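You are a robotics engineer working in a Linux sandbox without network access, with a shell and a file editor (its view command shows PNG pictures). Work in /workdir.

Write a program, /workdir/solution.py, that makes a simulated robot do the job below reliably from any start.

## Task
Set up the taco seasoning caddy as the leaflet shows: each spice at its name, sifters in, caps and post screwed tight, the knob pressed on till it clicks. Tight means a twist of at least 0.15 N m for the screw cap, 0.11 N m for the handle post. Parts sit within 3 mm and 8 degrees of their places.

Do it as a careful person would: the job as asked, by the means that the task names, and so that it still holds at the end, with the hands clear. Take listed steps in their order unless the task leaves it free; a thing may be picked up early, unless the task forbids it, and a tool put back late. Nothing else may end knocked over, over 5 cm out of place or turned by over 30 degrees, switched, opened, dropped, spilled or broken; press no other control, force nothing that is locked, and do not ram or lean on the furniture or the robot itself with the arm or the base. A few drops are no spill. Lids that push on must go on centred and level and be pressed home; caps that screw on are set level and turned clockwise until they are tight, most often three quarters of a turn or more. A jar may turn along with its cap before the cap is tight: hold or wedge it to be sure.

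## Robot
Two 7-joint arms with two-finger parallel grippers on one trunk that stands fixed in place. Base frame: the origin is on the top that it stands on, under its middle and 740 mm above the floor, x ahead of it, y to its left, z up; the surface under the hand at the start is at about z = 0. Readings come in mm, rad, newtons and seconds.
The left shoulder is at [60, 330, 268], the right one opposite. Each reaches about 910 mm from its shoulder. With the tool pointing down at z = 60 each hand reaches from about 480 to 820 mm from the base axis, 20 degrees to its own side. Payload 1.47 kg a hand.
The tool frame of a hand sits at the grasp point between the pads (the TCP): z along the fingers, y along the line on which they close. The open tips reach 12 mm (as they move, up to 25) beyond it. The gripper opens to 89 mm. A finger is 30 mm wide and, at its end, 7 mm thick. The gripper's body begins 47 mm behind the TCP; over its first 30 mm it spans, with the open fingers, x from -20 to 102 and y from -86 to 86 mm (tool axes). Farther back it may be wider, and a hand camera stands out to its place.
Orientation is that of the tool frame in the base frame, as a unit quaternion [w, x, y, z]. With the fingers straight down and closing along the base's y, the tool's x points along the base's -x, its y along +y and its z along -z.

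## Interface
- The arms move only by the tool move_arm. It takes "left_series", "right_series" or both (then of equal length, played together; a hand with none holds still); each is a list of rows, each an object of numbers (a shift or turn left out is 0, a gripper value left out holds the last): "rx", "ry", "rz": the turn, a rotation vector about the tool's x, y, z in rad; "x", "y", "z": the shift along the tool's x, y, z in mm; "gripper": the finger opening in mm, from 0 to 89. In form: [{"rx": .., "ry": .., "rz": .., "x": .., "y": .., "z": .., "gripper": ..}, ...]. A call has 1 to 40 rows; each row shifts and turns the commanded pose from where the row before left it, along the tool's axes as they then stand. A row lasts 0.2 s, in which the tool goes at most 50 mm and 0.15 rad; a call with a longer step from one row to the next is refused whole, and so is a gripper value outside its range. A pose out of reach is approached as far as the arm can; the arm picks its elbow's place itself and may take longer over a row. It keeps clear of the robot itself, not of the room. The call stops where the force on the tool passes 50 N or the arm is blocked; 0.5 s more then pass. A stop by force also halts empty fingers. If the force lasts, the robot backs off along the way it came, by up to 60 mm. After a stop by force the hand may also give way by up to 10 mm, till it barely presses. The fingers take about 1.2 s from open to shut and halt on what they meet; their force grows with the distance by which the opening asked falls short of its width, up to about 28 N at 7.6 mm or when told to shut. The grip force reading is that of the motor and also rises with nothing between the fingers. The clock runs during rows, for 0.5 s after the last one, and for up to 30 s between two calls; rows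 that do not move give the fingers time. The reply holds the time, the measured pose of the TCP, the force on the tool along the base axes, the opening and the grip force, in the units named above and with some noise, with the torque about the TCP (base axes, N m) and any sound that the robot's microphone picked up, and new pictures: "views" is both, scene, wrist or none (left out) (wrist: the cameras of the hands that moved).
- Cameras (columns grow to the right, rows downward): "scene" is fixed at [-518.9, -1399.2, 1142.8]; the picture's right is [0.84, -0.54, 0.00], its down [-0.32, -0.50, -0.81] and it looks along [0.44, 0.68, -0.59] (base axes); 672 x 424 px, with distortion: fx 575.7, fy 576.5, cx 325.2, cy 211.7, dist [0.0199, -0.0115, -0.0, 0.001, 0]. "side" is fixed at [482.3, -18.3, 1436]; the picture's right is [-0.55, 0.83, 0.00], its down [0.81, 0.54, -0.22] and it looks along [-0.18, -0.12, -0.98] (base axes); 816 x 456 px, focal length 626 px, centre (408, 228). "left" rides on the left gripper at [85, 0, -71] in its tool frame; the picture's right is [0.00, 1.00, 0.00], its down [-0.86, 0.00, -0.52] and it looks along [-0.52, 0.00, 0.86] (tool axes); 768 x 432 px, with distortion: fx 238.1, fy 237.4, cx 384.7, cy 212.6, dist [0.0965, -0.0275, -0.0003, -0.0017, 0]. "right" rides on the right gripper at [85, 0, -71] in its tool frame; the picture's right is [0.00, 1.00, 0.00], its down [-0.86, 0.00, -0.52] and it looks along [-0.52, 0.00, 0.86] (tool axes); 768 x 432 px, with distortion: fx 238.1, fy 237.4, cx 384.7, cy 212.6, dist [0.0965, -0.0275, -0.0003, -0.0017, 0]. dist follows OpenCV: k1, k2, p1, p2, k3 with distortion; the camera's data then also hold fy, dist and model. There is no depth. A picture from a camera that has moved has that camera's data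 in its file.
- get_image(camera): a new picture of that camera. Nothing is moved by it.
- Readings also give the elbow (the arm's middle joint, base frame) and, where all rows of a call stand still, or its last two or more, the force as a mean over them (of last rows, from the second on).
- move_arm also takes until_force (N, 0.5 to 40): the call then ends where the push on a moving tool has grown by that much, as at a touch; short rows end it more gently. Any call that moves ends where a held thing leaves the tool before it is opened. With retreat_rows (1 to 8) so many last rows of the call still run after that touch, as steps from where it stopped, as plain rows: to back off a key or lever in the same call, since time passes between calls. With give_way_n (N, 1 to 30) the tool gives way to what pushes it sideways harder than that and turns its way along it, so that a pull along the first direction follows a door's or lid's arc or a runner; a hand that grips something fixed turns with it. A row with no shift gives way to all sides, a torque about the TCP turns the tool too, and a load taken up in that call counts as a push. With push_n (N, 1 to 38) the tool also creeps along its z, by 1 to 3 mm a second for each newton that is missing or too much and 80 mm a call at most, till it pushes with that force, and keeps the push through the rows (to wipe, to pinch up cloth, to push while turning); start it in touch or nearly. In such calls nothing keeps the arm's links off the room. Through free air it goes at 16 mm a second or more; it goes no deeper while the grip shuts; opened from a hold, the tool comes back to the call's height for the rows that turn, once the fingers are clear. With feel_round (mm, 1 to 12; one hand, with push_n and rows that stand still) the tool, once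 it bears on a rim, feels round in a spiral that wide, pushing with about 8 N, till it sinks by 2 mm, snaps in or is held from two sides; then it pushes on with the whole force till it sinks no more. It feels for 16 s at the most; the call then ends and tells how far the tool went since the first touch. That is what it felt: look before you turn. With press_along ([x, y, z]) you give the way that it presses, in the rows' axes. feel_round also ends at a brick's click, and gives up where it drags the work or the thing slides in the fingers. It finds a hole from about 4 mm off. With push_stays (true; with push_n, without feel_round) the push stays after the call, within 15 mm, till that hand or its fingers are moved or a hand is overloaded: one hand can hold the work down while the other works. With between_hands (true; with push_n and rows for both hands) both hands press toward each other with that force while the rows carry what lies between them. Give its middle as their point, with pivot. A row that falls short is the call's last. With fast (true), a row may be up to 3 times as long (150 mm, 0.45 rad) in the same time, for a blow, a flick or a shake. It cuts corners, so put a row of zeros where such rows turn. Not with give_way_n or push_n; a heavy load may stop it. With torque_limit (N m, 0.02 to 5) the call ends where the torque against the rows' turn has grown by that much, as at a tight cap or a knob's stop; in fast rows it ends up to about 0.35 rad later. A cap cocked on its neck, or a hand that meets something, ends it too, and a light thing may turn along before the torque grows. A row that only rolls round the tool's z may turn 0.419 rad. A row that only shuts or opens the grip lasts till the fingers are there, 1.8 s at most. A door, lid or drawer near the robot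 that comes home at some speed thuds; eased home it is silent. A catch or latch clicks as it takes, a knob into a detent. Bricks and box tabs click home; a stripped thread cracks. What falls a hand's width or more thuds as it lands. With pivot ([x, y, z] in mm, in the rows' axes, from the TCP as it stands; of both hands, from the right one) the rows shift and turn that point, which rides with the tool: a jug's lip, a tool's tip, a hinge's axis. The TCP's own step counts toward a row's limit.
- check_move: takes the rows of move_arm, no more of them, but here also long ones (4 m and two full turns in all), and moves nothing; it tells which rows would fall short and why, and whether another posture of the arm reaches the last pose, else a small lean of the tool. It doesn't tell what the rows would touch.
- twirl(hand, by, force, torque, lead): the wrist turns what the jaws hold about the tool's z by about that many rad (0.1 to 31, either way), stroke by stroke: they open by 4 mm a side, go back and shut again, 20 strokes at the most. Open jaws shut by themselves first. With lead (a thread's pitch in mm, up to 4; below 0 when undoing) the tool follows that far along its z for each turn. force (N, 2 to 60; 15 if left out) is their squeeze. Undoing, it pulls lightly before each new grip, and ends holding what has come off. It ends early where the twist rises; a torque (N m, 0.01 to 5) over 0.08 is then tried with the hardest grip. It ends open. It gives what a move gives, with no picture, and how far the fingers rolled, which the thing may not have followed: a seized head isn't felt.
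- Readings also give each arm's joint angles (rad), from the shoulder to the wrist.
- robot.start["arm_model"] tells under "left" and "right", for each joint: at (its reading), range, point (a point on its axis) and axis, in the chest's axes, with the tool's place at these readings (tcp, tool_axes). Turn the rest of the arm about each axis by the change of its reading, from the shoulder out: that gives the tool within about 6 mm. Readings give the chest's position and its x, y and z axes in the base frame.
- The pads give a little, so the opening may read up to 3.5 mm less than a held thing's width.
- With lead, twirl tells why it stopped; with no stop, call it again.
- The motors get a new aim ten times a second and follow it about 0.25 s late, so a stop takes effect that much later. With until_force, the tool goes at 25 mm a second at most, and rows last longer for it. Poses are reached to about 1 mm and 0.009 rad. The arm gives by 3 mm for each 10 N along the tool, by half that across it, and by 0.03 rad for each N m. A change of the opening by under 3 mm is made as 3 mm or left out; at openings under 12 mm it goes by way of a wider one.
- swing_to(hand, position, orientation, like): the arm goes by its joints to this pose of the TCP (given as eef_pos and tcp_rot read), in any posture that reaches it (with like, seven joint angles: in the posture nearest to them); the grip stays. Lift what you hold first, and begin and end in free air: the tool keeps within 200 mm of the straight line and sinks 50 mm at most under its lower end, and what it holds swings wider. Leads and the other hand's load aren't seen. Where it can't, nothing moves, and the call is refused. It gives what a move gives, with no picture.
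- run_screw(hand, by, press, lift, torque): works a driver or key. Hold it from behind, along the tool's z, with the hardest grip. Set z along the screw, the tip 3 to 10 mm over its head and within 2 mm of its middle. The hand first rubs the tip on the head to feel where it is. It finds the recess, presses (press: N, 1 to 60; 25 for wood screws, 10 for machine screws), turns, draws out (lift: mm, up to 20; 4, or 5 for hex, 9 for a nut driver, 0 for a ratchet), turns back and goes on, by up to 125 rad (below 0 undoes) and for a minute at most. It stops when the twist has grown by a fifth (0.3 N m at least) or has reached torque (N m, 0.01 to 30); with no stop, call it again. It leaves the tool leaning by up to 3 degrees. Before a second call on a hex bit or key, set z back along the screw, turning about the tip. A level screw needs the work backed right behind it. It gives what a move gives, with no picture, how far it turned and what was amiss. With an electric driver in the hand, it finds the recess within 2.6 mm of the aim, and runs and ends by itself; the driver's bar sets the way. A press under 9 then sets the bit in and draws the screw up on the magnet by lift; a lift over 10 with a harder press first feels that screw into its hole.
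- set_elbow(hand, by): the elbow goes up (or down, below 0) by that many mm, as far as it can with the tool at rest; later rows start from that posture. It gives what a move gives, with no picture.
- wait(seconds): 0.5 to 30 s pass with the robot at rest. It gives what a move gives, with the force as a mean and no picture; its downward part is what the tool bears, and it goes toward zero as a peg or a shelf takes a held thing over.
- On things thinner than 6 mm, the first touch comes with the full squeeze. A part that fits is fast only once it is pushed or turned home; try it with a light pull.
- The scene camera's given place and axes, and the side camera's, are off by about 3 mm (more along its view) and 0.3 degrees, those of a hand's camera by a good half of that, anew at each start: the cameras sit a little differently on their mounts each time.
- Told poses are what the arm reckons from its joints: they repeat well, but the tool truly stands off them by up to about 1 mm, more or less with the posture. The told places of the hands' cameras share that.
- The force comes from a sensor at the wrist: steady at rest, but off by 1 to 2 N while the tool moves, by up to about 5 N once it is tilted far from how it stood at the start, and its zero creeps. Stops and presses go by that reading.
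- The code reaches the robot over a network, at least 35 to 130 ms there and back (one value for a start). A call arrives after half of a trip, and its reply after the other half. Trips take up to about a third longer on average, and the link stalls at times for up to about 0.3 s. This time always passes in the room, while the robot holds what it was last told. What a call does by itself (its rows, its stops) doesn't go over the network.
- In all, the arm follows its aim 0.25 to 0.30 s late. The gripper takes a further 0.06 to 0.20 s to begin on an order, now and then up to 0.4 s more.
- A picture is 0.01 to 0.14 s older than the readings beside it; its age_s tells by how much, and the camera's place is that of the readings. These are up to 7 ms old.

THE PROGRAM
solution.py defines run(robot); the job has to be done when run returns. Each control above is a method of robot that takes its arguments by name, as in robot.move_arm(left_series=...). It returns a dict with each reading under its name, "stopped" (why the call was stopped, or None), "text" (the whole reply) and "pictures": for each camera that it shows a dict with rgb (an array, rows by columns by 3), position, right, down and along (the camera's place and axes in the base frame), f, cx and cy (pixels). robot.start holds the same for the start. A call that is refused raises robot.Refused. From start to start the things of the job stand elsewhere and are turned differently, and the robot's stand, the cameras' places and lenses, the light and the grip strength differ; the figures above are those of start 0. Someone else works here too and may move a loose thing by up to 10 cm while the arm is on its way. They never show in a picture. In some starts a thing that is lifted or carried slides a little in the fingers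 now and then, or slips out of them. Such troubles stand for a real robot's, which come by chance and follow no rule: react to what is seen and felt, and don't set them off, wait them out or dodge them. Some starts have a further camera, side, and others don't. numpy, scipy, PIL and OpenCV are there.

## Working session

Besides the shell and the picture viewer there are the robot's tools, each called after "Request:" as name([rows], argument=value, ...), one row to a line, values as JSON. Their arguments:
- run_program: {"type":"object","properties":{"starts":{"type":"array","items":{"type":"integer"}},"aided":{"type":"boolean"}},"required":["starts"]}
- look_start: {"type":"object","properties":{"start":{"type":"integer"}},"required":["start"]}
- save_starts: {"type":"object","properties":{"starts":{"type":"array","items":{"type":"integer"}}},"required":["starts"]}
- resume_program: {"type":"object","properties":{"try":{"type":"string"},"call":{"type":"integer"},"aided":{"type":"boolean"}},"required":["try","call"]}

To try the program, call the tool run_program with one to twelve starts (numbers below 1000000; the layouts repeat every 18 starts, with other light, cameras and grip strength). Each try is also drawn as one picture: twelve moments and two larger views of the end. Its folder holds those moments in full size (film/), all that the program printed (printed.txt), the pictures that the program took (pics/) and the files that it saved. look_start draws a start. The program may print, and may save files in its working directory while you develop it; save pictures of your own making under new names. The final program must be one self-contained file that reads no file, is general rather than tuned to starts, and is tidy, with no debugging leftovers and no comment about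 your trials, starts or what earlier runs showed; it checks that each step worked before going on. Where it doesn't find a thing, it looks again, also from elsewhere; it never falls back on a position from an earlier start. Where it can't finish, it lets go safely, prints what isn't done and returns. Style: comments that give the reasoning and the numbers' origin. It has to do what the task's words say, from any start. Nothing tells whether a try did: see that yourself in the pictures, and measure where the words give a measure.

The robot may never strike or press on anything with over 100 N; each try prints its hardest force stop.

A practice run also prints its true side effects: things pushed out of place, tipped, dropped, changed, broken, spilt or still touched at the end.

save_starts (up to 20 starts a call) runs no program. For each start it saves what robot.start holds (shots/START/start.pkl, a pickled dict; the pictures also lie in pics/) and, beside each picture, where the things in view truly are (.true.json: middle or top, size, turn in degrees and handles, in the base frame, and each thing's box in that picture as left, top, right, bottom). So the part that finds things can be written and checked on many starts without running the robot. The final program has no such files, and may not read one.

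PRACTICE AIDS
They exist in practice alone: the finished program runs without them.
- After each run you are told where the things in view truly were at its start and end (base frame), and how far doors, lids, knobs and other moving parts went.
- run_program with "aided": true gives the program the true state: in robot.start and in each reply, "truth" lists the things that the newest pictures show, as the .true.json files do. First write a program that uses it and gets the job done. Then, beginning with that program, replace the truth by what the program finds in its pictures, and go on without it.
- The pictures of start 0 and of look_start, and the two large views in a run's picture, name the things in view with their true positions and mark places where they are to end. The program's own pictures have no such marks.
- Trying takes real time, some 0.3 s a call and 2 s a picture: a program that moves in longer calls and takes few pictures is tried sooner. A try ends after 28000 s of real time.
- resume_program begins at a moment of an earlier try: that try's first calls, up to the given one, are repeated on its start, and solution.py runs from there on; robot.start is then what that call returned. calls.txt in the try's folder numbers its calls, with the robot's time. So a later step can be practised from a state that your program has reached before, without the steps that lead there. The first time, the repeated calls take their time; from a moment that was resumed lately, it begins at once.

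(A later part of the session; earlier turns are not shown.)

```bash
cd /workdir; cat src/90_job.py; cat dev.py; cat devexp.py; cat build.sh lv.sh
```

```text
# ---------------------------------------------------------------- the job

class Job:
    def __init__(self, robot):
        readings = dict(robot.start)
        self.left, self.right = self.arms = [Arm(robot, name, readings) for name in ('left', 'right')]
        self.room = Room(self.arms)
        self.scout, self.planner = Scout(self.room), Planner(self.room)
        self.workers = {arm: Worker(arm, self.room, self.scout, self.planner) for arm in self.arms}
        self.kinds = {self.left: (SHAKER, POST), self.right: (SIFTER, CAP, KNOB)}   # what lies on each side
        self.slots = []
        self.arm, self.slot = self.left, None       # the ones at work

    def use(self, arm):
        """Only one arm is over the table at a time."""
        if arm is not self.arm:
            self.scout.park(self.arm)
            self.arm = arm
        return self.workers[arm]

    def survey(self):
        scout, room, scans = self.scout, self.room, {arm: [] for arm in self.arms}
        for arm in sorted(self.arms, key=lambda a: a.side * a.aim[1, 3]):
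            arm.move(pointing((340, arm.side * 450, 280), bearing(arm.aim[:, 0])))
        for x in (340, 280, 400):
            for arm in self.arms:
                self.use(arm)
                scans[arm] += scout.scan(arm, x)
                learn_wood(arm.camera, scans[arm])
            if scout.find_furniture(scans[self.left] + scans[self.right]):
                break
        else:
            raise Trouble('the caddy, the leaflet or a mat is not to be seen')
        close = []
        for angles in ((-135, -45, 45, 135), (-90, 0, 90, 180)):
            for arm in sorted(self.arms, key=lambda a: a is not self.arm):
                self.use(arm)
                close += scout.calibrate(arm, angles)
            pockets, margin = read_pockets(room.caddy, close)
            if margin > 0.3:        # five labels clearly seen win by about 0.7
                break
        else:
            raise Trouble('the names on the caddy cannot be read')
        for spice, k in pockets.items():
            shaker = Slot(room, SHAKER, spice, POCKETS[k])
            sifter = Slot(room, SIFTER, 'sifter of ' + spice, POCKETS[k], shaker)
            self.slots += [shaker, sifter, Slot(room, CAP, 'cap of ' + spice, POCKETS[k], sifter)]
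        post = Slot(room, POST, 'post', np.eye(4))
        self.slots += [post, Slot(room, KNOB, 'knob', np.eye(4), post)]
        for arm in self.arms:
            scout.take_stock(scans[arm], self.kinds[arm], [arm.side])
        room.pegs = [cylinder(part.T, 3, 0, 10) for part in room.parts if part.kind is POST and tilt(part.T) < 0.1]

    def todo(self, kind):
        return sorted((s for s in self.slots if s.kind is kind and not s.done), key=lambda s: s.tries)

    def options(self, kind):
        """Yields open slots, each with a part and an arm for it. What has fallen onto the caddy has to
        go first; what gave trouble, tilts or lies comes last."""
        slots, loose = self.todo(kind), self.room.strays(kind) or self.room.loose(kind)
        pairs = [(s, p) for s in slots for p in loose if p.name == s.name] if kind is SHAKER else [(slots[0], p) for p in loose]
        pairs.sort(key=lambda sp: (sp[0].tries, tilt(sp[1].T) > 0.1, tilt(sp[1].T) > 0.8))
        for arm in sorted(self.arms, key=lambda a: kind not in self.kinds[a]):
            for slot, part in pairs:
                # An arm works on its own side and on the caddy, never under the other arm.
                if arm.side * (part.centre[1] - self.room.caddy[1, 3]) > -150:
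                    yield slot, part, arm

    def choose(self, kind):
        """The first of the options that has a grasp, with that grasp."""
        for slot, part, arm in self.options(kind):
            plan = self.workers[arm].plan(part, slot)
            if plan:
                return slot, part, arm, plan
        return None

    def make_room(self, kind):
        """Nothing can be grasped: pushes a part into the open, or takes away a shaker that hems it in."""
        for self.slot, part, arm in self.options(kind):
            if self.planner.shove(arm, part):
                self.use(arm).shove(part)
                raise Trouble(f'the {part.name} was pushed into the open')
        for _, part, arm in self.options(kind) if self.room.strays(kind) else ():
            shakers = [s for s in self.slots if s.kind is SHAKER and s.done]
            # With three of them out, the hand has all the room that it can get.
            for slot in sorted(shakers, key=lambda s: norm((s.part.centre - part.centre)[:2]))[:-2]:
                if self.take_out(slot, arm):
                    raise Trouble(f'the {slot.name} was taken out to get at the {part.name}')
        raise Lost(f'no {kind.name} is to be found or grasped')

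    def riders(self, slot):
        """The finished slots on top of this one."""
        return [s for s in self.slots if s.done and s.place is slot.place and s.kind.home > slot.kind.home]

    def take_out(self, slot, arm):
        """Sets a shaker on the table with whatever is on it, if it can be grasped."""
        shaker, room = slot.part, self.room
        riders = [s.part for s in self.riders(slot)]
        room.parts = [p for p in room.parts if p not in riders]
        plan = self.workers[arm].plan(shaker, slot)
        if plan is None:
            room.parts += riders
            return False
        self.slot = slot
        slot.empty()
        worker = self.use(arm)
        worker.pick(shaker, slot, plan)
        worker.lay_down()
        return True

    def advance(self, kind):
        """Gets one more part of this kind into its slot and fastens it."""
        # Shakers that were taken out go back as soon as the part that was among them is on the table.
        dug_out = kind is not SHAKER and self.todo(SHAKER)
        if dug_out and not self.room.strays(kind):
            return self.advance(SHAKER)
        slot = next((s for s in self.todo(kind) if s.part), None)
        if slot is None:
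            choice = self.choose(kind)
            if choice is None and not dug_out:
                self.search_all(kind)
                choice = self.choose(kind)
            if choice is None:
                return self.make_room(kind)
            slot, part, arm, plan = choice
        self.slot = slot
        slot.tries += 1
        if slot.part is None:
            worker = self.use(arm)
            if not worker.pick(part, slot, plan) or dug_out:
                worker.lay_down()
                raise Trouble(f'the {part.name} was set down for a better grasp')
            worker.insert(slot)
            if kind is POST:
                worker.start_thread(kind.torque)
            worker.let_go()
            slot.fill(part, worker.inspect(slot))
        self.workers[self.arm].fasten(slot)
        for rider in self.riders(slot):
            rider.fill(rider.part, rider.kind.home)

    def look_again(self, kind):
        """After any trouble: empties the hand, sees what the slot holds, and where all loose parts are."""
        arm, scout, slot = self.arm, self.scout, self.slot
        worker = self.workers[arm]
        worker.free_hand()
        shots = [arm.look()] + scout.views(arm, arm.tool[:3, 3] * (1, 1, 0)) + scout.scan(arm)
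        scout.refind_caddy(shots)
        if slot and not slot.done:
            close = scout.views(arm, apply(slot.seats(slot.kind.rest)[0], slot.kind.middle)) or [arm.look()]
            found = worker.sitting(slot, close)
            slot.empty()
            if found:
                found.name = slot.name if slot.kind is SHAKER else found.name
                slot.fill(found, found.T[2, 3])
            shots += close
        scout.take_stock(shots, [k for k in KINDS if k is kind or k in self.kinds[arm] or self.todo(k) and k is SHAKER], [arm.side])

    def search_all(self, kind):
        """Looks over the whole table with both hands, from other places than before."""
        shots = []
        for arm in sorted(self.arms, key=lambda a: a is not self.arm):
            self.use(arm)
            shots += self.scout.scan(arm, 230) + self.scout.scan(arm, 450)
            shots += self.scout.views(arm, self.room.caddy[:3, 3] + 100 * UP, (-100, 0, 100))
        self.scout.take_stock(shots, [kind], [1, -1])

    def run(self):
        """The leaflet's order: shakers, sifters, caps, post, knob."""
        self.survey()
        for kind in KINDS:
            upset, patience = False, 28
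            while self.todo(kind):
                try:
                    if upset:
                        self.look_again(kind)
                    upset = False
                    self.advance(kind)
                except Trouble as trouble:
                    # Righting one fallen part may take four rounds; a fruitless search is hardly worth more than three.
                    upset, patience = True, patience - (8 if isinstance(trouble, Lost) else 1)
                    if patience < 0:
                        raise
                    print(f'{trouble}; looking again')

    def leave(self):
        self.workers[self.arm].free_hand()
        self.scout.park(self.arm)


def run(robot):
    job = Job(robot)
    for step in (job.run, job.leave):
        try:
            step()
        except Exception as trouble:        # whatever it was, the hand is still to be emptied and drawn clear
            print(f'Stopped: {trouble}')
    missing = [slot.name for slot in job.slots if not slot.done] if job.slots else ['everything']
    print('Not done: ' + ', '.join(missing) if missing else 'The caddy is set up.')


# ================================================================ DEV ONLY
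import sys, time, pickle, traceback, os, functools
_real_run = run
_st = dict(n=0, truth=None, job=None, t=0, pics=0)
np.set_printoptions(suppress=True, linewidth=220, precision=1)
def L(*a): print(f"[{_st['n']} {_st['t']:.0f}s]", *a, flush=True)
class _Logged:
    def __init__(s, r): s.r = r; s.start = r.start; s.Refused = r.Refused
    def __getattr__(s, name):
        def f(**kw):
            _st['n'] += 1
            try: rep = getattr(s.r, name)(**kw)
            except s.r.Refused as e:
                L('REFUSED', name, e, kw.get('position'), kw.get('like')); raise
            if name == 'get_image':
                _st['truth'] = rep.get('truth'); _st['pics'] += 1
                h = kw['camera']; p = dict(rep['pictures'][h]); p['rgb'] = cv2.imencode('.png', p['rgb'], [cv2.IMWRITE_PNG_COMPRESSION, 1])[1]
                job = _st['job']; arm = job.left if h == 'left' else job.right
                p.update(solids=[[q.__dict__ for q in l] for l in (job.room.fixed, job.room.mats.values())], leaflet=job.room.leaflet, joints=arm.joints, hand=h, tool=arm.tool, opening=arm.opening, truth=rep.get('truth'), mount=arm.camera.mount, wood=arm.camera.wood, caddy=job.room.caddy,
                         held=arm.held and (arm.held[0].name, arm.held[1]), parts=[(q.kind.name, q.name, q.T, q in job.room.mounted) for q in job.room.parts])
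                pickle.dump(p, open(f"s{_st['n']:04d}.pkl", 'wb'))
                return rep
            _st['t'] = rep['t']
            h = kw.get('hand') or ('left' if 'left_series' in kw else 'right')
            extra = [l for l in rep['text'].split('\n') if not l.startswith(('t:', 'left_', 'right_', 'chest', 'left joints', 'right joints'))]
            extra = ' '.join(extra).replace("the force on the tool changed by as much as was asked; the commanded pose now lies on the row's line, as far along as the tool got", 'TOUCH')
            opts = {k: v for k, v in kw.items() if k not in ('left_series', 'right_series', 'hand', 'position', 'orientation', 'like')}
            n = len(kw.get(h + '_series', []))
            L('   .', h[0], name[:5], n or '', opts or '', rep[h + '_eef_pos'], 'F', rep[h + '_wrist_force'], 'w', rep[h + '_gripper_width'], 'j3,7', rep[h + '_joint angles'][2::4], extra)
            return rep
        return f
def _near(part):
    key = {'shaker': 'shaker', 'sifter': 'sifter', 'cap': 'cap', 'post': 'post'}.get(part.kind.name)
    c = [t for t in (_st['truth'] or []) if key and key in t['name']]
    if not c: return ''
    t = min(c, key=lambda t: norm(part.centre - t['centre']))
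    return f"err {part.centre - t['centre']} {t['name'].split()[0]} tilt {t['tilt']}"
def _hook(cls, name, after):
    old = getattr(cls, name)
    def new(self, *a, **k):
        t0 = time.process_time()
        try: r = old(self, *a, **k)
        except Trouble as e:
            if not getattr(e, 'told', 0): L('TROUBLE in', name, e); e.told = 1
            raise
        dt = time.process_time() - t0
        msg = after(self, r, *a, **k)
        if msg: L(name, msg, f'({dt:.1f}s)' if dt > 1 else '')
        return r
    setattr(cls, name, new)
def _c(room): return f'{room.caddy[:2, 3].round(2).tolist()} {bearing(room.caddy[:, 0]) / DEG:.2f}'
def _plan(p): return None if p is None else f"at {p[0][:3, 3]} yaw {bearing(p[0][:, 0]) / DEG:.0f} slant {180 - tilt(p[0]) / DEG:.0f} play {p[1]} straight {p[2]}"
_hook(Scout, 'refit', lambda s, r, part, shots: f"{part.name} {part.centre} tilt {tilt(part.T) / DEG:.1f} q {part.quality:.2f} last {support(part.kind.model, part.T[None], shots[-1:])[0][0]:.2f} {_near(part)}"
      + (f' tints {(part.tints(shots) * 100).round()}' if part.kind is SHAKER else ''))
_hook(Scout, 'follow_caddy', lambda s, r, shots: f"{r} {_c(s.room)} q {support(CADDY, s.room.caddy[None], shots)[0][0]:.2f}")
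_hook(Scout, 'calibrate', lambda s, r, arm, angles: f"{arm.name} {_c(s.room)} q {support(CADDY, s.room.caddy[None], r)[0][0]:.2f} {arm.camera.mount[:3, 3]}")
_hook(Scout, 'take_stock', lambda s, r, shots, kinds, sides: ' '.join(f"{p.name[:4]}{p.centre.round().astype(int).tolist()}/{tilt(p.T) / DEG:.0f}/r{p.rating:.0f}".replace(' ', '') for p in s.room.parts if p.kind in kinds and p not in s.room.mounted) + '.')
_hook(Scout, 'find_furniture', lambda s, r, shots: f'{r}')
_hook(Planner, 'shove', lambda s, r, arm, part: f'{part.name} {r and (r[0][:3, 3], r[1])}')
_hook(Job, 'choose', lambda s, r, *a: f"== {r[0].name}: {r[1].name} {r[1].centre} {r[2].name} {_plan(r[3])}" if r else 'NONE')
_hook(Worker, 'take_hold', lambda s, r, part: f"{part.name} foot {s.arm.held[1][:3, 3]} lean {lean_of(s.arm.held[1]) / DEG:.1f}")
_hook(Worker, 'check_hold', lambda s, r, shot: f"foot {s.arm.held[1][:3, 3]} q {support(s.arm.held[0].kind.model, s.arm.held[0].T[None], [shot])[0][0]:.2f} {_near(s.arm.held[0])}")
_hook(Worker, 'insert', lambda s, r, slot: f"{slot.kind.name} foot at {s.foot() - slot.seats(slot.kind.rest)[0][:3, 3]}")
_old_best = best_fit
def best_fit(kind, seeds, shots, *a, **k):
    p = _old_best(kind, seeds, shots, *a, **k)
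    f = sys._getframe(1)
    if f.f_code.co_name == 'sitting':
        L('seat', f.f_back.f_code.co_name, f.f_back.f_back.f_code.co_name, kind.name, 'off', (p.T - f.f_locals['there'])[:3, 3], f'tilt {tilt(p.T) / DEG:.1f} q {p.quality:.2f} rating {p.rating:.1f} n {len(shots)}', _near(p))
    return p
for _n in ('pick', 'press', 'screw', 'carry', 'inspect', 'fasten', 'free_hand'): _hook(Worker, _n, lambda *a, **k: None)
for _n in ('look_again', 'advance', 'survey', 'search_all', 'leave'): _hook(Job, _n, lambda *a, **k: None)
_old_read = read_pockets
def read_pockets(c, shots):
    r = _old_read(c, shots); L('read_pockets', [round(bearing((c @ POCKETS[k])[:, 0]) / DEG / 36) % 10 for k in r[0].values()] == [5, 9, 7, 1, 3], round(r[1], 2)); return r
_old_init = Job.__init__
def _init(self, robot): _st['job'] = self; _old_init(self, robot)
Job.__init__ = _init
def _traced(f):
    def g(self):
        try: return f(self)
        except Trouble: raise
        except Exception: traceback.print_exc(file=sys.stdout); raise
    return g
def run(robot):
    out = sys.stdout; sys.stdout = open('log.txt', 'w'); t0 = time.time()
    for _n in ('run', 'leave'): setattr(Job, _n, _traced(getattr(Job, _n)))
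    try: _real_run(_Logged(robot))
    except BaseException: traceback.print_exc(file=sys.stdout)
    L('END', f'cpu {time.process_time():.0f} real {time.time() - t0:.0f} pics {_st["pics"]} MB {__import__("resource").getrusage(0).ru_maxrss // 1024}')
    sys.stdout.flush(); sys.stdout = out
    lines = open('log.txt').read().split('\n')
    print(' | '.join(l[:90] for l in lines[-3:]), 'troubles', sum('TROUBLE' in l for l in lines))

if os.path.exists('/workdir/devexp.py'): exec(open('/workdir/devexp.py').read())
# starts 3000-3999: the whole job, with parts let go at random points of their way
_k = int(os.getcwd().split('start')[-1])
_rng = np.random.default_rng(_k)
if 3000 <= _k < 4000:
    _ins, _mv = Worker.insert, Arm.move
    def _insert(self, slot):
        self.arm.drop = _rng.random() < (0.45 if slot.kind in (POST, KNOB) else 0.22) and not getattr(slot, 'dropped', 0)
        slot.dropped = getattr(slot, 'dropped', 0) + self.arm.drop
        try: return _ins(self, slot)
        finally: self.arm.drop = False
    def _move(self, *way, **k):
        if not getattr(self, 'drop', False): return _mv(self, *way, **k)
        self.drop = False; rows = self.rows(way, 35)[:40]
        i = min(int(_rng.uniform(0.25, 1) * len(rows)), len(rows) - 1); part = self.held[0]
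        i = max(i - 1, 0); rows[i]['gripper'] = float(part.kind.width + 8); self.held = None
        self.play(rows[:i + 2]); self.aim = self.tool; self.shut = False
        L('DROPPED', part.name, f'row {i}/{len(rows)}', self.tool[:3, 3])
        raise Trouble('dev drop')
    Worker.insert, Arm.move = _insert, _move
#!/bin/bash
# ./build.sh -> sol.py ; ./build.sh dev -> solution.py with logging ; ./build.sh final -> clean solution.py
cd /workdir; cat src/[0-9]*.py > sol.py
[ "$1" = dev ] && cat sol.py dev.py > solution.py
[ "$1" = final ] && cp sol.py solution.py
python3 -c "import sol" && python3 -m pyflakes sol.py 2>/dev/null; true
#!/bin/bash
# lv.sh run a b [all] : log lines for calls a..b
if [ -n "$4" ]; then awk -F'[][ ]' -v a=$2 -v b=$3 '$2>=a && $2<=b' runs/$1/log.txt | cut -c1-260; else awk -F'[][ ]' -v a=$2 -v b=$3 '$2>=a && $2<=b' runs/$1/log.txt | grep -v '    \. \|follow_caddy True' | cut -c1-230; fi
```

```bash
cd /workdir; grep -n "other arm" runs/020_start3003/log.txt | head -5 | cut -c1-700; grep -rn "check_move" --include=*.py . -l | head; grep -rh "check" runs/*/printed.txt 2>/dev/null | head -5 | cut -c1-600
```

```text
484:[509 925s]    . r move_ 26  [203.5, 233.7, 77.9] F [0.4, -0.6, 0.4] w 34.4 j3,7 [0.197, -0.709] right hand out of reach, approached as far as the arm can: row 15 (row 15: the arm would meet the other arm; short by 5.0 mm and 0.0 rad)
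485:[510 926s]    . r move_ 1  [203.7, 233.7, 80.6] F [0.5, -0.7, 0.7] w 34.4 j3,7 [0.199, -0.709] right hand out of reach, approached as far as the arm can: row 1 (row 1: the arm would meet the other arm; short by 23.0 mm and 0.0 rad)
488:[511 927s]    . r move_ 3  [203.7, 233.5, 80.3] F [0.5, -0.7, 0.6] w 34.4 j3,7 [0.199, -0.709] right hand out of reach, approached as far as the arm can: row 1 (row 1: the arm would meet the other arm; short by 7.0 mm and 0.0 rad)
491:[512 928s]    . r move_ 3  [203.7, 233.6, 80.3] F [0.5, -0.6, 0.6] w 34.4 j3,7 [0.199, -0.709] right hand out of reach, approached as far as the arm can: row 1 (row 1: the arm would meet the other arm; short by 7.0 mm and 0.0 rad)
494:[513 929s]    . r move_ 3  [203.7, 233.6, 80.3] F [0.5, -0.6, 0.5] w 34.4 j3,7 [0.199, -0.709] right hand out of reach, approached as far as the arm can: row 1 (row 1: the arm would meet the other arm; short by 7.0 mm and 0.0 rad)
./runs/002_start6/solution.py
```

```bash
cd /workdir; grep -h -o "fell short.*\|out of reach.*\|would meet.*" runs/0*/log.txt | sed 's/[0-9.]\+/N/g' | cut -c1-220 | sort | uniq -c | sort -rn | head -20; cat summ.txt | cut -c1-420 | head -60
```

```text
     32 out of reach, approached as far as the arm can: row N (row N: the arm would meet the other arm; short by N mm and N rad)
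      3 out of reach, approached as far as the arm can: row N (row N: the arm would meet the robot's body; short by N mm and N rad)
=== start 0 ['scene', 'right', 'left', 'side'] L [389.3, -42.7, 282.8] R [360.5, -487.4, 352.9]
   chilli shaker [532.0, 62.0, 21.0] [42.0, 42.0, 82.0] 170.0 90 [0.0, 42.0] 
   cumin shaker [270.0, 140.0, 48.0] [42.0, 42.0, 82.0] -93.0 0 [7.0, 89.0] 
   garlic shaker [164.0, 117.0, 41.0] [42.0, 42.0, 82.0] 19.0 0 [0.0, 82.0] 
   handle post [440.0, 140.0, 76.0] [22.0, 22.0, 137.0] -90.0 0 [7.0, 144.0] 
   oregano shaker [478.0, -7.0, 48.0] [42.0, 42.0, 82.0] -153.0 0 [7.0, 89.0] 
   paprika shaker [161.0, 12.0, 41.0] [42.0, 42.0, 82.0] -120.0 0 [0.0, 82.0] 
   screw cap [355.0, -590.0, 16.0] [43.0, 43.0, 23.0] 57.0 14 [-2.0, 35.0] 
   screw cap [383.0, -390.0, 19.0] [43.0, 43.0, 23.0] -90.0 0 [7.0, 30.0] 
   screw cap [420.0, -470.0, 19.0] [43.0, 43.0, 23.0] 120.0 0 [7.0, 30.0] 
   screw cap [448.0, -390.0, 19.0] [43.0, 43.0, 23.0] -90.0 0 [7.0, 30.0] 
   screw cap [492.0, -460.0, 17.0] [43.0, 43.0, 23.0] -176.0 16 [0.0, 34.0] 
   sifter insert [173.0, -367.0, 7.0] [34.0, 34.0, 13.0] 26.0 0 [0.0, 13.0] 
   sifter insert [175.0, -441.0, 7.0] [34.0, 34.0, 13.0] 113.0 0 [0.0, 13.0] 
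   sifter insert [283.0, -555.0, 14.0] [34.0, 34.0, 13.0] 20.0 0 [7.0, 20.0] 
   sifter insert [310.0, -351.0, 14.0] [34.0, 34.0, 13.0] 84.0 0 [7.0, 20.0] 
   sifter insert [317.0, -465.0, 14.0] [34.0, 34.0, 13.0] -90.0 0 [7.0, 20.0] 
=== start 1 ['scene', 'right', 'left', 'side'] L [354.6, 166.3, 333.7] R [665.1, -330.2, 216.1]
   chilli shaker [385.0, 330.0, 48.0] [42.0, 42.0, 82.0] -1.0 0 [7.0, 89.0] 
   cumin shaker [170.0, 336.0, 41.0] [42.0, 42.0, 82.0] 104.0 0 [0.0, 82.0] 
   garlic shaker [193.0, 184.0, 44.0] [42.0, 42.0, 82.0] 26.0 9 [-1.0, 89.0] 
   handle post [440.0, 340.0, 76.0] [22.0, 22.0, 137.0] -90.0 0 [7.0, 144.0] 
   oregano shaker [454.0, 268.0, 48.0] [42.0, 42.0, 82.0] -153.0 0 [7.0, 89.0] 
   paprika shaker [307.0, 157.0, 48.0] [42.0, 42.0, 82.0] -170.0 0 [7.0, 89.0] 
   screw cap [383.0, -340.0, 19.0] [43.0, 43.0, 23.0] -90.0 0 [7.0, 30.0] 
   screw cap [383.0, -265.0, 19.0] [43.0, 43.0, 23.0] -90.0 0 [7.0, 30.0] 
   screw cap [383.0, -190.0, 19.0] [43.0, 43.0, 23.0] -90.0 0 [7.0, 30.0] 
   screw cap [448.0, -265.0, 19.0] [43.0, 43.0, 23.0] -90.0 0 [7.0, 30.0] 
   screw cap [481.0, -179.0, 19.0] [43.0, 43.0, 23.0] 9.0 0 [7.0, 30.0] 
   sifter insert [173.0, -168.0, 7.0] [34.0, 34.0, 13.0] -23.0 0 [0.0, 13.0] 
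   sifter insert [228.0, -186.0, 14.0] [34.0, 34.0, 13.0] -177.0 0 [7.0, 20.0] 
   sifter insert [287.0, -325.0, 14.0] [34.0, 34.0, 13.0] -115.0 0 [7.0, 20.0] 
   sifter insert [294.0, -258.0, 14.0] [34.0, 34.0, 13.0] 33.0 0 [7.0, 20.0] 
   sifter insert [317.0, -190.0, 14.0] [34.0, 34.0, 13.0] -90.0 0 [7.0, 20.0] 
=== start 2 ['scene', 'right', 'left', 'side'] L [433.7, 161.4, 294.8] R [411.6, -211.6, 276.9]
   chilli shaker [459.0, 175.0, 48.0] [42.0, 42.0, 82.0] -152.0 0 [7.0, 89.0] 
   cumin shaker [320.0, 340.0, 48.0] [42.0, 42.0, 82.0] -145.0 0 [7.0, 89.0] 
   garlic shaker [169.0, 162.0, 41.0] [42.0, 42.0, 82.0] -114.0 0 [0.0, 82.0] 
   handle post [440.0, 340.0, 76.0] [22.0, 22.0, 137.0] -90.0 0 [7.0, 144.0] 
   oregano shaker [471.0, 249.0, 48.0] [42.0, 42.0, 82.0] 104.0 0 [7.0, 89.0] 
   paprika shaker [223.0, 239.0, 48.0] [42.0, 42.0, 82.0] 111.0 0 [7.0, 89.0] 
   screw cap [337.0, -419.0, 12.0] [43.0, 43.0, 23.0] 93.0 0 [0.0, 23.0] 
   screw cap [383.0, -265.0, 19.0] [43.0, 43.0, 23.0] -90.0 0 [7.0, 30.0] 
   screw cap [383.0, -190.0, 19.0] [43.0, 43.0, 23.0] -90.0 0 [7.0, 30.0] 
   screw cap [448.0, -265.0, 19.0] [43.0, 43.0, 23.0] -90.0 0 [7.0, 30.0] 
   screw cap [492.0, -196.0, 17.0] [43.0, 43.0, 23.0] 105.0 16 [-1.0, 35.0] 
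   sifter insert [173.0, -144.0, 7.0] [34.0, 34.0, 13.0] -176.0 0 [0.0, 13.0] 
   sifter insert [223.0, -227.0, 14.0] [34.0, 34.0, 13.0] -27.0 0 [7.0, 20.0] 
   sifter insert [224.0, -164.0, 14.0] [34.0, 34.0, 13.0] -172.0 0 [7.0, 20.0] 
   sifter insert [290.0, -319.0, 14.0] [34.0, 34.0, 13.0] 64.0 0 [7.0, 20.0] 
   sifter insert [301.0, -156.0, 14.0] [34.0, 34.0, 13.0] -46.0 0 [7.0, 20.0] 
=== start 3 ['scene', 'right', 'left', 'side'] L [379.1, 96.6, 300.6] R [549.6, -329.9, 300.8]
   chilli shaker [459.0, 248.0, 48.0] [42.0, 42.0, 82.0] -32.0 0 [7.0, 89.0] 
   cumin shaker [182.0, 318.0, 21.0] [42.0, 42.0, 82.0] 131.0 90 [0.0, 42.0] 
   garlic shaker [296.0, 252.0, 48.0] [42.0, 42.0, 82.0] 171.0 0 [7.0, 89.0] 
   handle post [448.0, 347.0, 76.0] [22.0, 22.0, 137.0] -91.0 0 [7.0, 144.0] 
   oregano shaker [383.0, 253.0, 48.0] [42.0, 42.0, 82.0] -104.0 0 [7.0, 89.0] 
   paprika shaker [171.0, 189.0, 41.0] [42.0, 42.0, 82.0] -128.0 0 [0.0, 82.0] 
   screw cap [372.0, -419.0, 12.0] [43.0, 43.0, 23.0] 71.0 0 [0.0, 23.0] 
   screw cap [383.0, -265.0, 19.0] [43.0, 43.0, 23.0] -90.0 0 [7.0, 30.0] 
```

```bash
cd /workdir; ./lv.sh 020_start3003 495 512 all; grep -n "check" runs/002_start6/solution.py | head; cat runs/002_start6/printed.txt | cut -c1-500 | head -40; grep -l "robot's body" runs/0*/log.txt; grep -h "robot's body" runs/0*/log.txt | cut -c1-300; grep -c "other arm" runs/0*/log.txt | grep -v ":0"
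```

```text
[495 902s]    . r move_ 5 {'until_force': 4} [398.4, 239.8, 135.3] F [0.5, -0.6, 1.0] w 13.6 j3,7 [0.03, -0.105] stopped in row 5 (right hand): TOUCH
[496 905s]    . r move_ 12 {'push_n': 38, 'give_way_n': 2} [398.1, 240.2, 134.6] F [-0.6, -0.9, 37.3] w 14.4 j3,7 [0.031, -0.101] 
[497 908s]    . r move_ 10 {'push_n': 2, 'press_along': [-0.0, -0.0, 1.0], 'give_way_n': 1} [395.3, 234.9, 135.2] F [1.1, -0.2, 3.2] w 13.6 j3,7 [0.037, -0.105] 
[498 910s]    . r move_ 6  [395.1, 235.0, 180.3] F [0.2, -0.5, 0.5] w 49.6 j3,7 [0.042, -0.103] 
[498 910s] choose == sifter of OREGANO: sifter [171.7 -35.2   6.7] right at [171.2 -35.2  29.4] yaw 120 slant 1 play 14 straight True 
[499 912s]    . r swing   [247.3, -48.7, 195.6] F [0.7, -0.4, 0.5] w 49.6 j3,7 [0.019, -1.101] 
[501 914s]    . r move_ 7  [169.6, -35.1, 84.0] F [0.7, -0.4, 0.7] w 46.8 j3,7 [0.197, -0.911] 
[502 914s] refit sifter [171.6 -35.2   6.8] tilt 0.0 q 0.71 last 0.61 err [-0.4  0.8 -0.2] sifter tilt 0 
[503 916s]    . r move_ 1  [172.0, -34.7, 74.4] F [0.5, -0.5, 0.5] w 46.8 j3,7 [0.183, -0.935] 
[504 918s]    . r move_ 9 {'until_force': 5} [171.7, -35.0, 29.5] F [0.6, -0.6, 0.4] w 46.8 j3,7 [0.199, -0.899] 
[505 918s] refit sifter [171.6 -35.4   6.8] tilt 0.0 q 0.68 last 0.51 err [-0.4  0.6 -0.2] sifter tilt 0 
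[506 920s]    . r move_ 1  [171.7, -35.0, 29.5] F [0.6, -0.8, 0.8] w 34.4 j3,7 [0.199, -0.899] 
[506 920s] take_hold sifter foot [-0.3  0.  29.5] lean -0.2 
[507 921s]    . r move_ 3  [171.7, -35.1, 54.7] F [0.2, -0.8, 0.2] w 34.4 j3,7 [0.197, -0.925] 
[508 921s] check_hold foot [-0.3  0.  29.5] q 0.37 err [-0.1  0.6 -0.1] sifter tilt 0 
[509 925s]    . r move_ 26  [203.5, 233.7, 77.9] F [0.4, -0.6, 0.4] w 34.4 j3,7 [0.197, -0.709] right hand out of reach, approached as far as the arm can: row 15 (row 15: the arm would meet the other arm; short by 5.0 mm and 0.0 rad)
[510 926s]    . r move_ 1  [203.7, 233.7, 80.6] F [0.5, -0.7, 0.7] w 34.4 j3,7 [0.199, -0.709] right hand out of reach, approached as far as the arm can: row 1 (row 1: the arm would meet the other arm; short by 23.0 mm and 0.0 rad)
[510 926s] TROUBLE in carry the right hand fell 22 mm short
[511 927s]    . r move_ 3  [203.7, 233.5, 80.3] F [0.5, -0.7, 0.6] w 34.4 j3,7 [0.199, -0.709] right hand out of reach, approached as far as the arm can: row 1 (row 1: the arm would meet the other arm; short by 7.0 mm and 0.0 rad)
[511 927s] TROUBLE in free_hand the right hand fell 20 mm short
[512 928s]    . r move_ 3  [203.7, 233.6, 80.3] F [0.5, -0.6, 0.6] w 34.4 j3,7 [0.199, -0.709] right hand out of reach, approached as far as the arm can: row 1 (row 1: the arm would meet the other arm; short by 7.0 mm and 0.0 rad)
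[512 928s] TROUBLE in free_hand the right hand fell 20 mm short
74:            r=robot.check_move(right_series=b.rows('right',p,R,step=1000,rstep=1.0))
/workdir/runs/002_start6 ['.link', 'solution.py', 'printed.txt', 'pics'] True
['Refused', 'start']
[{'name': 'chilli shaker', 'centre': [364.0, 345.0, 48.0], 'size': [42.0, 42.0, 82.0], 'yaw': -85.0, 'tilt': 0, 'foot_top_z': [7.0, 89.0]}, {'name': 'cumin shaker', 'centre': [178.0, 339.0, 41.0], 'size': [42.0, 42.0, 82.0], 'yaw': -46.0, 'tilt': 0, 'foot_top_z': [0.0, 82.0]}, {'name': 'paprika shaker', 'centre': [282.0, 235.0, 48.0], 'size': [42.0, 42.0, 82.0], 'yaw': 19.0, 'tilt': 0, 'foot_top_z': [7.0, 89.0]}, {'name': 'garlic shaker', 'centre': [166.0, 219.0, 41.0], 'size': [42.0, 42.0, 82.0
[1.2s] t=1.3 left n=3 {} pos=[330.1, 200.3, 299.8] F=[0.2, 0.3, 0.3] T=[-0.03, 0.03, 0.0] w=88.8 gf=0.0 stopped=None
t: 1.3
left_eef_pos: [330.1, 200.3, 299.8]
left_tcp_rot: [0.002, 0.001, 1.0, 0.0]
left_wrist_force: [0.2, 0.3, 0.3]
left_torque: [-0.03, 0.03, 0.0]
left_gripper_width: 88.8
left_gripper_force: 0.0
left_joint angles: [1.196, -0.754, -0.531, 2.372, -0.36, 1.456, -2.311]
left_elbow: [22.9, 496.1, 512.9]
right_eef_pos: [444.0, -130.0, 282.7]
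right_tcp_rot: [-0.001, 0.0, 1.0, 0.0]
right_wrist_force: [0.0, 0.1, -0.1]
right_torque: [-0.01, 0.0, 0.0]
right_gripper_width: 88.8
right_gripper_force: 0.2
right_joint angles: [0.918, -0.166, -0.408, 2.047, -0.068, 1.25, -2.604]
right_elbow: [76.0, -343.1, 564.9]
left joints allow a turn about the tool's z of: [1.92, -6.283]
chest position: [0.1, -0.1, 268.0]
chest axes: [[1.0, 0.0001, 0.0], [-0.0001, 1.0, 0.0], [0.0, 0.0, 1.0]]
[1.3s] t=2.7 left n=4 {} pos=[299.4, 99.9, 199.9] F=[0.2, 0.3, -0.3] T=[-0.03, 0.03, 0.01] w=88.8 gf=0.0 stopped=None
t: 2.7
left_eef_pos: [299.4, 99.9, 199.9]
left_tcp_rot: [-0.002, -0.177, 0.984, 0.002]
left_wrist_force: [0.2, 0.3, -0.3]
left_torque: [-0.03, 0.03, 0.01]
left_gripper_width: 88.8
left_gripper_force: 0.0
left_joint angles: [1.255, -0.487, -0.45, 2.539, -0.234, 1.063, -1.819]
left_elbow: [51.9, 427.9, 549.0]
right_eef_pos: [444.0, -130.1, 282.8]
right_tcp_rot: [0.0, 0.0, 1.0, 0.0]
right_wrist_force: [0.1, 0.1, -0.1]
right_torque: [-0.01, 0.01, 0.0]
right_gripper_width: 88.8
right_gripper_force: 0.0
runs/014_start6/log.txt
runs/018_start1015/log.txt
runs/019_start2004/log.txt
[105 159s]    . l move_ 12 {'until_force': 5} [185.3, 331.1, 64.6] F [0.4, -0.9, -0.2] w 56.0 j7 -0.365 left hand out of reach, approached as far as the arm can: row 12 (row 12: the arm would meet the robot's body; short by 5.0 mm and 0.0 rad)
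[84 166s]    . l move_ 26  [147.2, 408.0, 85.8] F [0.2, 0.0, -1.3] w 41.9 j3,7 [-0.11, 0.339] left hand out of reach, approached as far as the arm can: row 2 (row 2: the arm would meet the robot's body; short by 4.0 mm and 0.0 rad)
[91 159s]    . l move_ 12 {'until_force': 5} [186.5, 331.1, 62.6] F [1.2, 1.6, 1.3] w 55.9 j3,7 [0.162, -0.288] left hand out of reach, approached as far as the arm can: row 12 (row 12: the arm would meet the robot's body; short by 4.0 mm and 0.0 rad)
runs/014_start1/log.txt:1
runs/019_start18/log.txt:1
runs/020_start3003/log.txt:30
```

```bash
cd /workdir; cat fake.py; cat t12.py; cat tj.py
```

```text
# kinematic stand-in for the robot: runs Worker.pick / lay_down / carry without pictures
from tj import *
class Fake:
    Refused=type('R',(Exception,),{})
    def __init__(s,job): s.job=job; s.worst={}; s.q={}
    def note(s,arm,T):
        room=s.job.room; but=[s.part]
        c=clearance(hand_balls(arm.opening),T,room.things(but)+room.ground())[0]; s.worst['clear']=min(s.worst.get('clear',99),c)
        if c<-1: import traceback; print('   HIT',round(c,1),T[:3,3].round(),[f.name for f in traceback.extract_stack()[-8:-4]])
    def put(s,arm,T,q):
        x,y,z,w=Rotation.from_matrix(T[:3,:3]).as_quat(); h=arm.name
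        return {h+'_eef_pos':T[:3,3].copy(),h+'_tcp_rot':[w,x,y,z],h+'_joint angles':q,'text':'','stopped':None}
    def move_arm(s,**k):
        h='left' if 'left_series' in k else 'right'; arm=getattr(s.job,h); T=arm.tool; q=arm.joints; w=arm.opening
        for r in k[h+'_series']:
            T=T@pose([r.get(a,0) for a in 'xyz'],turn([r.get('r'+a,0) for a in 'xyz'])); w=r.get('gripper',w)
            q2=arm.solve(T,q,3.1)
            if q2 is None: s.worst['lost']=s.worst.get('lost',0)+1
            else: q=q2
            if 'until_force' not in k: s.note(arm,T)
        rep=s.put(arm,T,q); rep[h+'_gripper_width']=max(w,s.part.kind.width); return rep
    def swing_to(s,hand,position,orientation,like):
        arm=getattr(s.job,hand); w,x,y,z=orientation; return s.put(arm,pose(position,Rotation.from_quat((x,y,z,w)).as_matrix()),np.array(like))
def chain(job,part,arm,slot):
    f=Fake(job); f.part=part; arm.robot=f; arm.look=lambda:None; job.scout.refit=lambda *a:None
    w=job.workers[arm]; out=[]; t=time.time(); set_tool(job,arm.name,pointing((300,arm.side*580,240),arm.side*30*DEG),opening=60)
    def feel(shift,force): arm.move(shifted(arm.aim,(-20*UP if arm.held else shift))); return False
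    arm.feel=feel
    try:
      for step in range(6):
        plan=w.plan(part,slot)
        if plan is None: raise Trouble('NONE')
        straight=w.pick(part,slot,plan); T=arm.tool; grasp=arm.held[1]
        out.append(f"L{lean_of(grasp)/DEG:.0f} sl{180-tilt(T)/DEG:.0f} j{arm.joints[6]:.1f}")
        if straight:
            w.carry([shifted(g,(part.kind.rim+14-part.kind.rest)*UP) for g in w.planner.settings(arm,part,grasp,slot.seats(part.kind.rest),slot.beside,gap=-2)])
            arm.held=None; job.scout.park(arm)
            return True,out+[str({k:round(float(v),1) for k,v in f.worst.items()})],time.time()-t
        w.lay_down(); out[-1]+=f" >{part.centre[:2].round()} t{tilt(part.T)/DEG:.0f} j{arm.joints[6]:.1f}"
        part.T=shifted(part.T,(job.room.height(part.centre[:2])[0]-part.hull[:,2].min())*UP)
        if tilt(part.T)<0.8: part.T=pose((*part.centre[:2],job.room.height(part.centre[:2])[0]),about_z(bearing(part.T[:,1])))
        n=len(job.scout.views(arm,arm.tool[:3,3]*(1,1,0))),len(job.scout.scan(arm))
        if n!=(2,5): out[-1]+=f' views{n}'
    except Trouble as e: out.append(str(e))
    return False,out,time.time()-t
# Monte Carlo: one fallen part in mid job
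from fake import *
rng=np.random.default_rng(int(sys.argv[1])); N=int(sys.argv[2]); kinds=[KD[k] for k in sys.argv[3].split(',')]
for it in range(N):
    run=rng.choice(['016_start0','016_start3','016_start8','016_start5','016_start7','014_start4'])
    job,p=job_at('runs/'+run,50); room=job.room; kind=kinds[it%len(kinds)]
    room.parts=[q for q in room.parts if q not in room.mounted]; room.mounted={}
    slots=[]
    for k in range(5):
        a=Slot(room,SHAKER,'j',POCKETS[k]); b=Slot(room,SIFTER,'s',POCKETS[k],a); slots+=[a,b,Slot(room,CAP,'c',POCKETS[k],b)]
    a=Slot(room,POST,'p',np.eye(4)); slots+=[a,Slot(room,KNOB,'k',np.eye(4),a)]
    for kk in KINDS:
        ss=[s for s in slots if s.kind is kk]; ps=[q for q in room.parts if q.kind is kk]; rng.shuffle(ss); rng.shuffle(ps)
        ps+=[Part(kk,np.eye(4)) for _ in range(len(ss)-len(ps))]
        for s,q in list(zip(ss,ps))[:-1 if kk is kind else None]: s.fill(q,kk.home)
        if kk is kind: slot,part=ss[-1],ps[len(ss)-1]; break
    arm=job.left if kind in (SHAKER,POST) else job.right
    mode=rng.choice(['lying'] if kind in (SHAKER,POST) else ['flip','flip','lying','up'])
    while True:
        xy=room.caddy[:2,3]+(rng.uniform(-190,190),arm.side*rng.uniform(140,400))
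        R=about_z(rng.uniform(0,6.3))@turn((0,dict(lying=90,flip=180,up=0)[mode]*DEG,0))
        part.T=pose((*xy,room.height(xy)[0])-R@kind.middle*(1,1,0)-UP*(kind.hull@R[2]).min(),R)
        pts=held_balls(part,part.T)
        if np.ptp(room.height(pts[:,:2]))==0 and clearance(pts,np.eye(4),room.things([part]))[0]>3 and min(s.distance(part.centre) for s in room.things([part]))>kind.radius: break
    near=min(s.distance(part.centre) for s in room.things([part])); d=norm(xy-arm.base)
    ok,out,tt=chain(job,part,arm,slot)
    print('OK ' if ok else 'BAD',run[-1],kind.name,mode,xy.round(),f'near {near:.0f} d {d:.0f} {tt:.0f}s',' | '.join(out),flush=True)
# rebuild a Job offline from a dev run's shot file
from tl import *
import types, os, re
def rawshot(f):
    p=pickle.load(open(f,'rb')); p['rgb']=cv2.imdecode(p['rgb'],cv2.IMREAD_COLOR); return p
def shot(f,cam=None):
    p=rawshot(f)
    if cam is None: cam=Camera(); cam.mount=p['mount']; cam.wood=p['wood']
    s=Shot(p,cam,p['tool'],p['opening']); s.p=p; s.truth=p['truth']; s.name=f; return s
def set_tool(job,h,T,q=None,opening=None):
    arm=job.left if h=='left' else job.right; x,y,z,w=Rotation.from_matrix(T[:3,:3]).as_quat()
    arm.readings[h+'_eef_pos']=T[:3,3]; arm.readings[h+'_tcp_rot']=[w,x,y,z]; arm.aim=T
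    arm.readings[h+'_joint angles']=arm.solve(T,roll=3.1) if q is None else q
    if opening is not None: arm.readings[h+'_gripper_width']=opening
    return arm
def job_at(run,n):
    st=pickle.load(open('shots/0/start.pkl','rb')); job=Job(types.SimpleNamespace(start=st,Refused=Exception))
    fs=sorted(glob.glob(run+'/s[0-9]*.pkl')); f=[x for x in fs if int(x[-8:-4])<=n][-1]; p=rawshot(f)
    if 'solids' in p:
        def mk(d):
            s=Solid.__new__(Solid); s.__dict__.update(d); return s
        job.room.fixed,job.room.mats=[[mk(d) for d in l] for l in p['solids']]; job.room.leaflet=p['leaflet']; job.room.mats=dict(zip((1,-1),job.room.mats))
    else: job.scout.find_furniture([shot(x) for x in fs[:10]])
    job.room.caddy=p['caddy']
    for k,name,T,m in p['parts']:
        part=Part({q.name:q for q in KINDS}[k],T); part.name=name; job.room.parts.append(part)
        if m: job.room.mounted[part]=np.linalg.inv(p['caddy'])@T
    set_tool(job,p['hand'],p['tool'],p.get('joints'),p['opening'])
    return job,p
```

```bash
cd /workdir; sed -n 66,82p runs/002_start6/solution.py; grep -n -i "reach\|short\|posture" runs/002_start6/printed.txt | cut -c1-400 | head -20; grep -h "other arm" runs/014_start1/log.txt runs/019_start18/log.txt | cut -c1-330; grep "===" summ.txt | cut -c1-20 | wc -l; grep "post" summ.txt | cut -c1-50
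```

```text
    b.pic('left','c')
    b.go('right',[360,-400,200],down(170))
    b.pic('right','d')
    b.go('right',[360,-400,80],down(170))
    b.pic('right','e')
    for p,R in [([173,-367,10],down(0)),([175,-441,10],down(-40)),([173,-367,10],down(170)),([220,-330,10],down(170)),([260,-330,10],down(170)),([300,-330,10],down(170))]:
        t=time.time()
        try:
            r=robot.check_move(right_series=b.rows('right',p,R,step=1000,rstep=1.0))
            print(time.time()-t,p,r.keys(),r['text'])
        except robot.Refused as e: print('refused',e)
57:0.47160840034484863 [173, -367, 10] dict_keys(['stopped', 'text', 'right hand would fall short', 'truth', 'pictures']) right hand would fall short: row 3 (row 3: the arm would meet the robot's body; short by 61.0 mm and 0.908 rad; no clear posture reaches the last pose from here; it does with the tool turned by [-0.192, 0.192, 0.0] rad about the base axes)
58:0.30335068702697754 [175, -441, 10] dict_keys(['stopped', 'text', 'right hand would fall short', 'truth', 'pictures']) right hand would fall short: row 1, 2, 3 (row 1: joint 7 at its end (1 is at the shoulder); short by 10.0 mm and 0.122 rad; another posture of the arm reaches the last pose)
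59:0.2743721008300781 [173, -367, 10] dict_keys(['stopped', 'text', 'right hand would fall short', 'truth', 'pictures']) right hand would fall short: row 1 (row 1: the arm would meet the robot's body; short by 81.0 mm and 0.0 rad; no clear posture reaches the last pose from here)
60:0.2672438621520996 [220, -330, 10] dict_keys(['stopped', 'text', 'right hand would fall short', 'truth', 'pictures']) right hand would fall short: row 1 (row 1: the arm would meet the robot's body; short by 31.0 mm and 0.0 rad; no clear posture reaches the last pose from here; it does with the tool turned by [-0.157, 0.209, 0.0] rad about the base axes)
61:0.13735508918762207 [260, -330, 10] dict_keys(['stopped', 'text', 'every row is in reach', 'truth', 'pictures']) every row is in reach
62:0.14902710914611816 [300, -330, 10] dict_keys(['stopped', 'text', 'every row is in reach', 'truth', 'pictures']) every row is in reach
[208 304s]    . r move_ 4  [158.3, 164.8, 173.3] F [-0.5, 0.2, 0.6] w 69.6 j7 1.442 right hand out of reach, approached as far as the arm can: row 4 (row 4: the arm would meet the other arm; short by 22.0 mm and 0.0 rad)
[70 132s]    . l move_ 28  [182.7, -188.7, 94.2] F [0.4, 0.3, -0.9] w 42.0 j3,7 [0.089, 1.162] left hand out of reach, approached as far as the arm can: row 19 (row 19: the arm would meet the other arm; short by 14.0 mm and 0.0 rad)
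18
   handle post [440.0, 140.0, 76.0] [22.0, 22.0, 1
   handle post [440.0, 340.0, 76.0] [22.0, 22.0, 1
   handle post [440.0, 340.0, 76.0] [22.0, 22.0, 1
   handle post [448.0, 347.0, 76.0] [22.0, 22.0, 1
   handle post [440.0, 440.0, 76.0] [22.0, 22.0, 1
   handle post [440.0, 240.0, 76.0] [22.0, 22.0, 1
   handle post [458.0, 345.0, 76.0] [22.0, 22.0, 1
   handle post [390.0, 390.0, 76.0] [22.0, 22.0, 1
   handle post [440.0, 240.0, 76.0] [22.0, 22.0, 1
   handle post [436.0, 351.0, 76.0] [22.0, 22.0, 1
   handle post [441.0, 456.0, 76.0] [22.0, 22.0, 1
   handle post [462.0, 238.0, 76.0] [22.0, 22.0, 1
   handle post [440.0, 290.0, 76.0] [22.0, 22.0, 1
   handle post [465.0, 245.0, 76.0] [22.0, 22.0, 1
   handle post [390.0, 290.0, 76.0] [22.0, 22.0, 1
   handle post [440.0, 543.0, 76.0] [22.0, 22.0, 1
   handle post [468.0, 330.0, 76.0] [22.0, 22.0, 1
   handle post [440.0, 340.0, 76.0] [22.0, 22.0, 1
```

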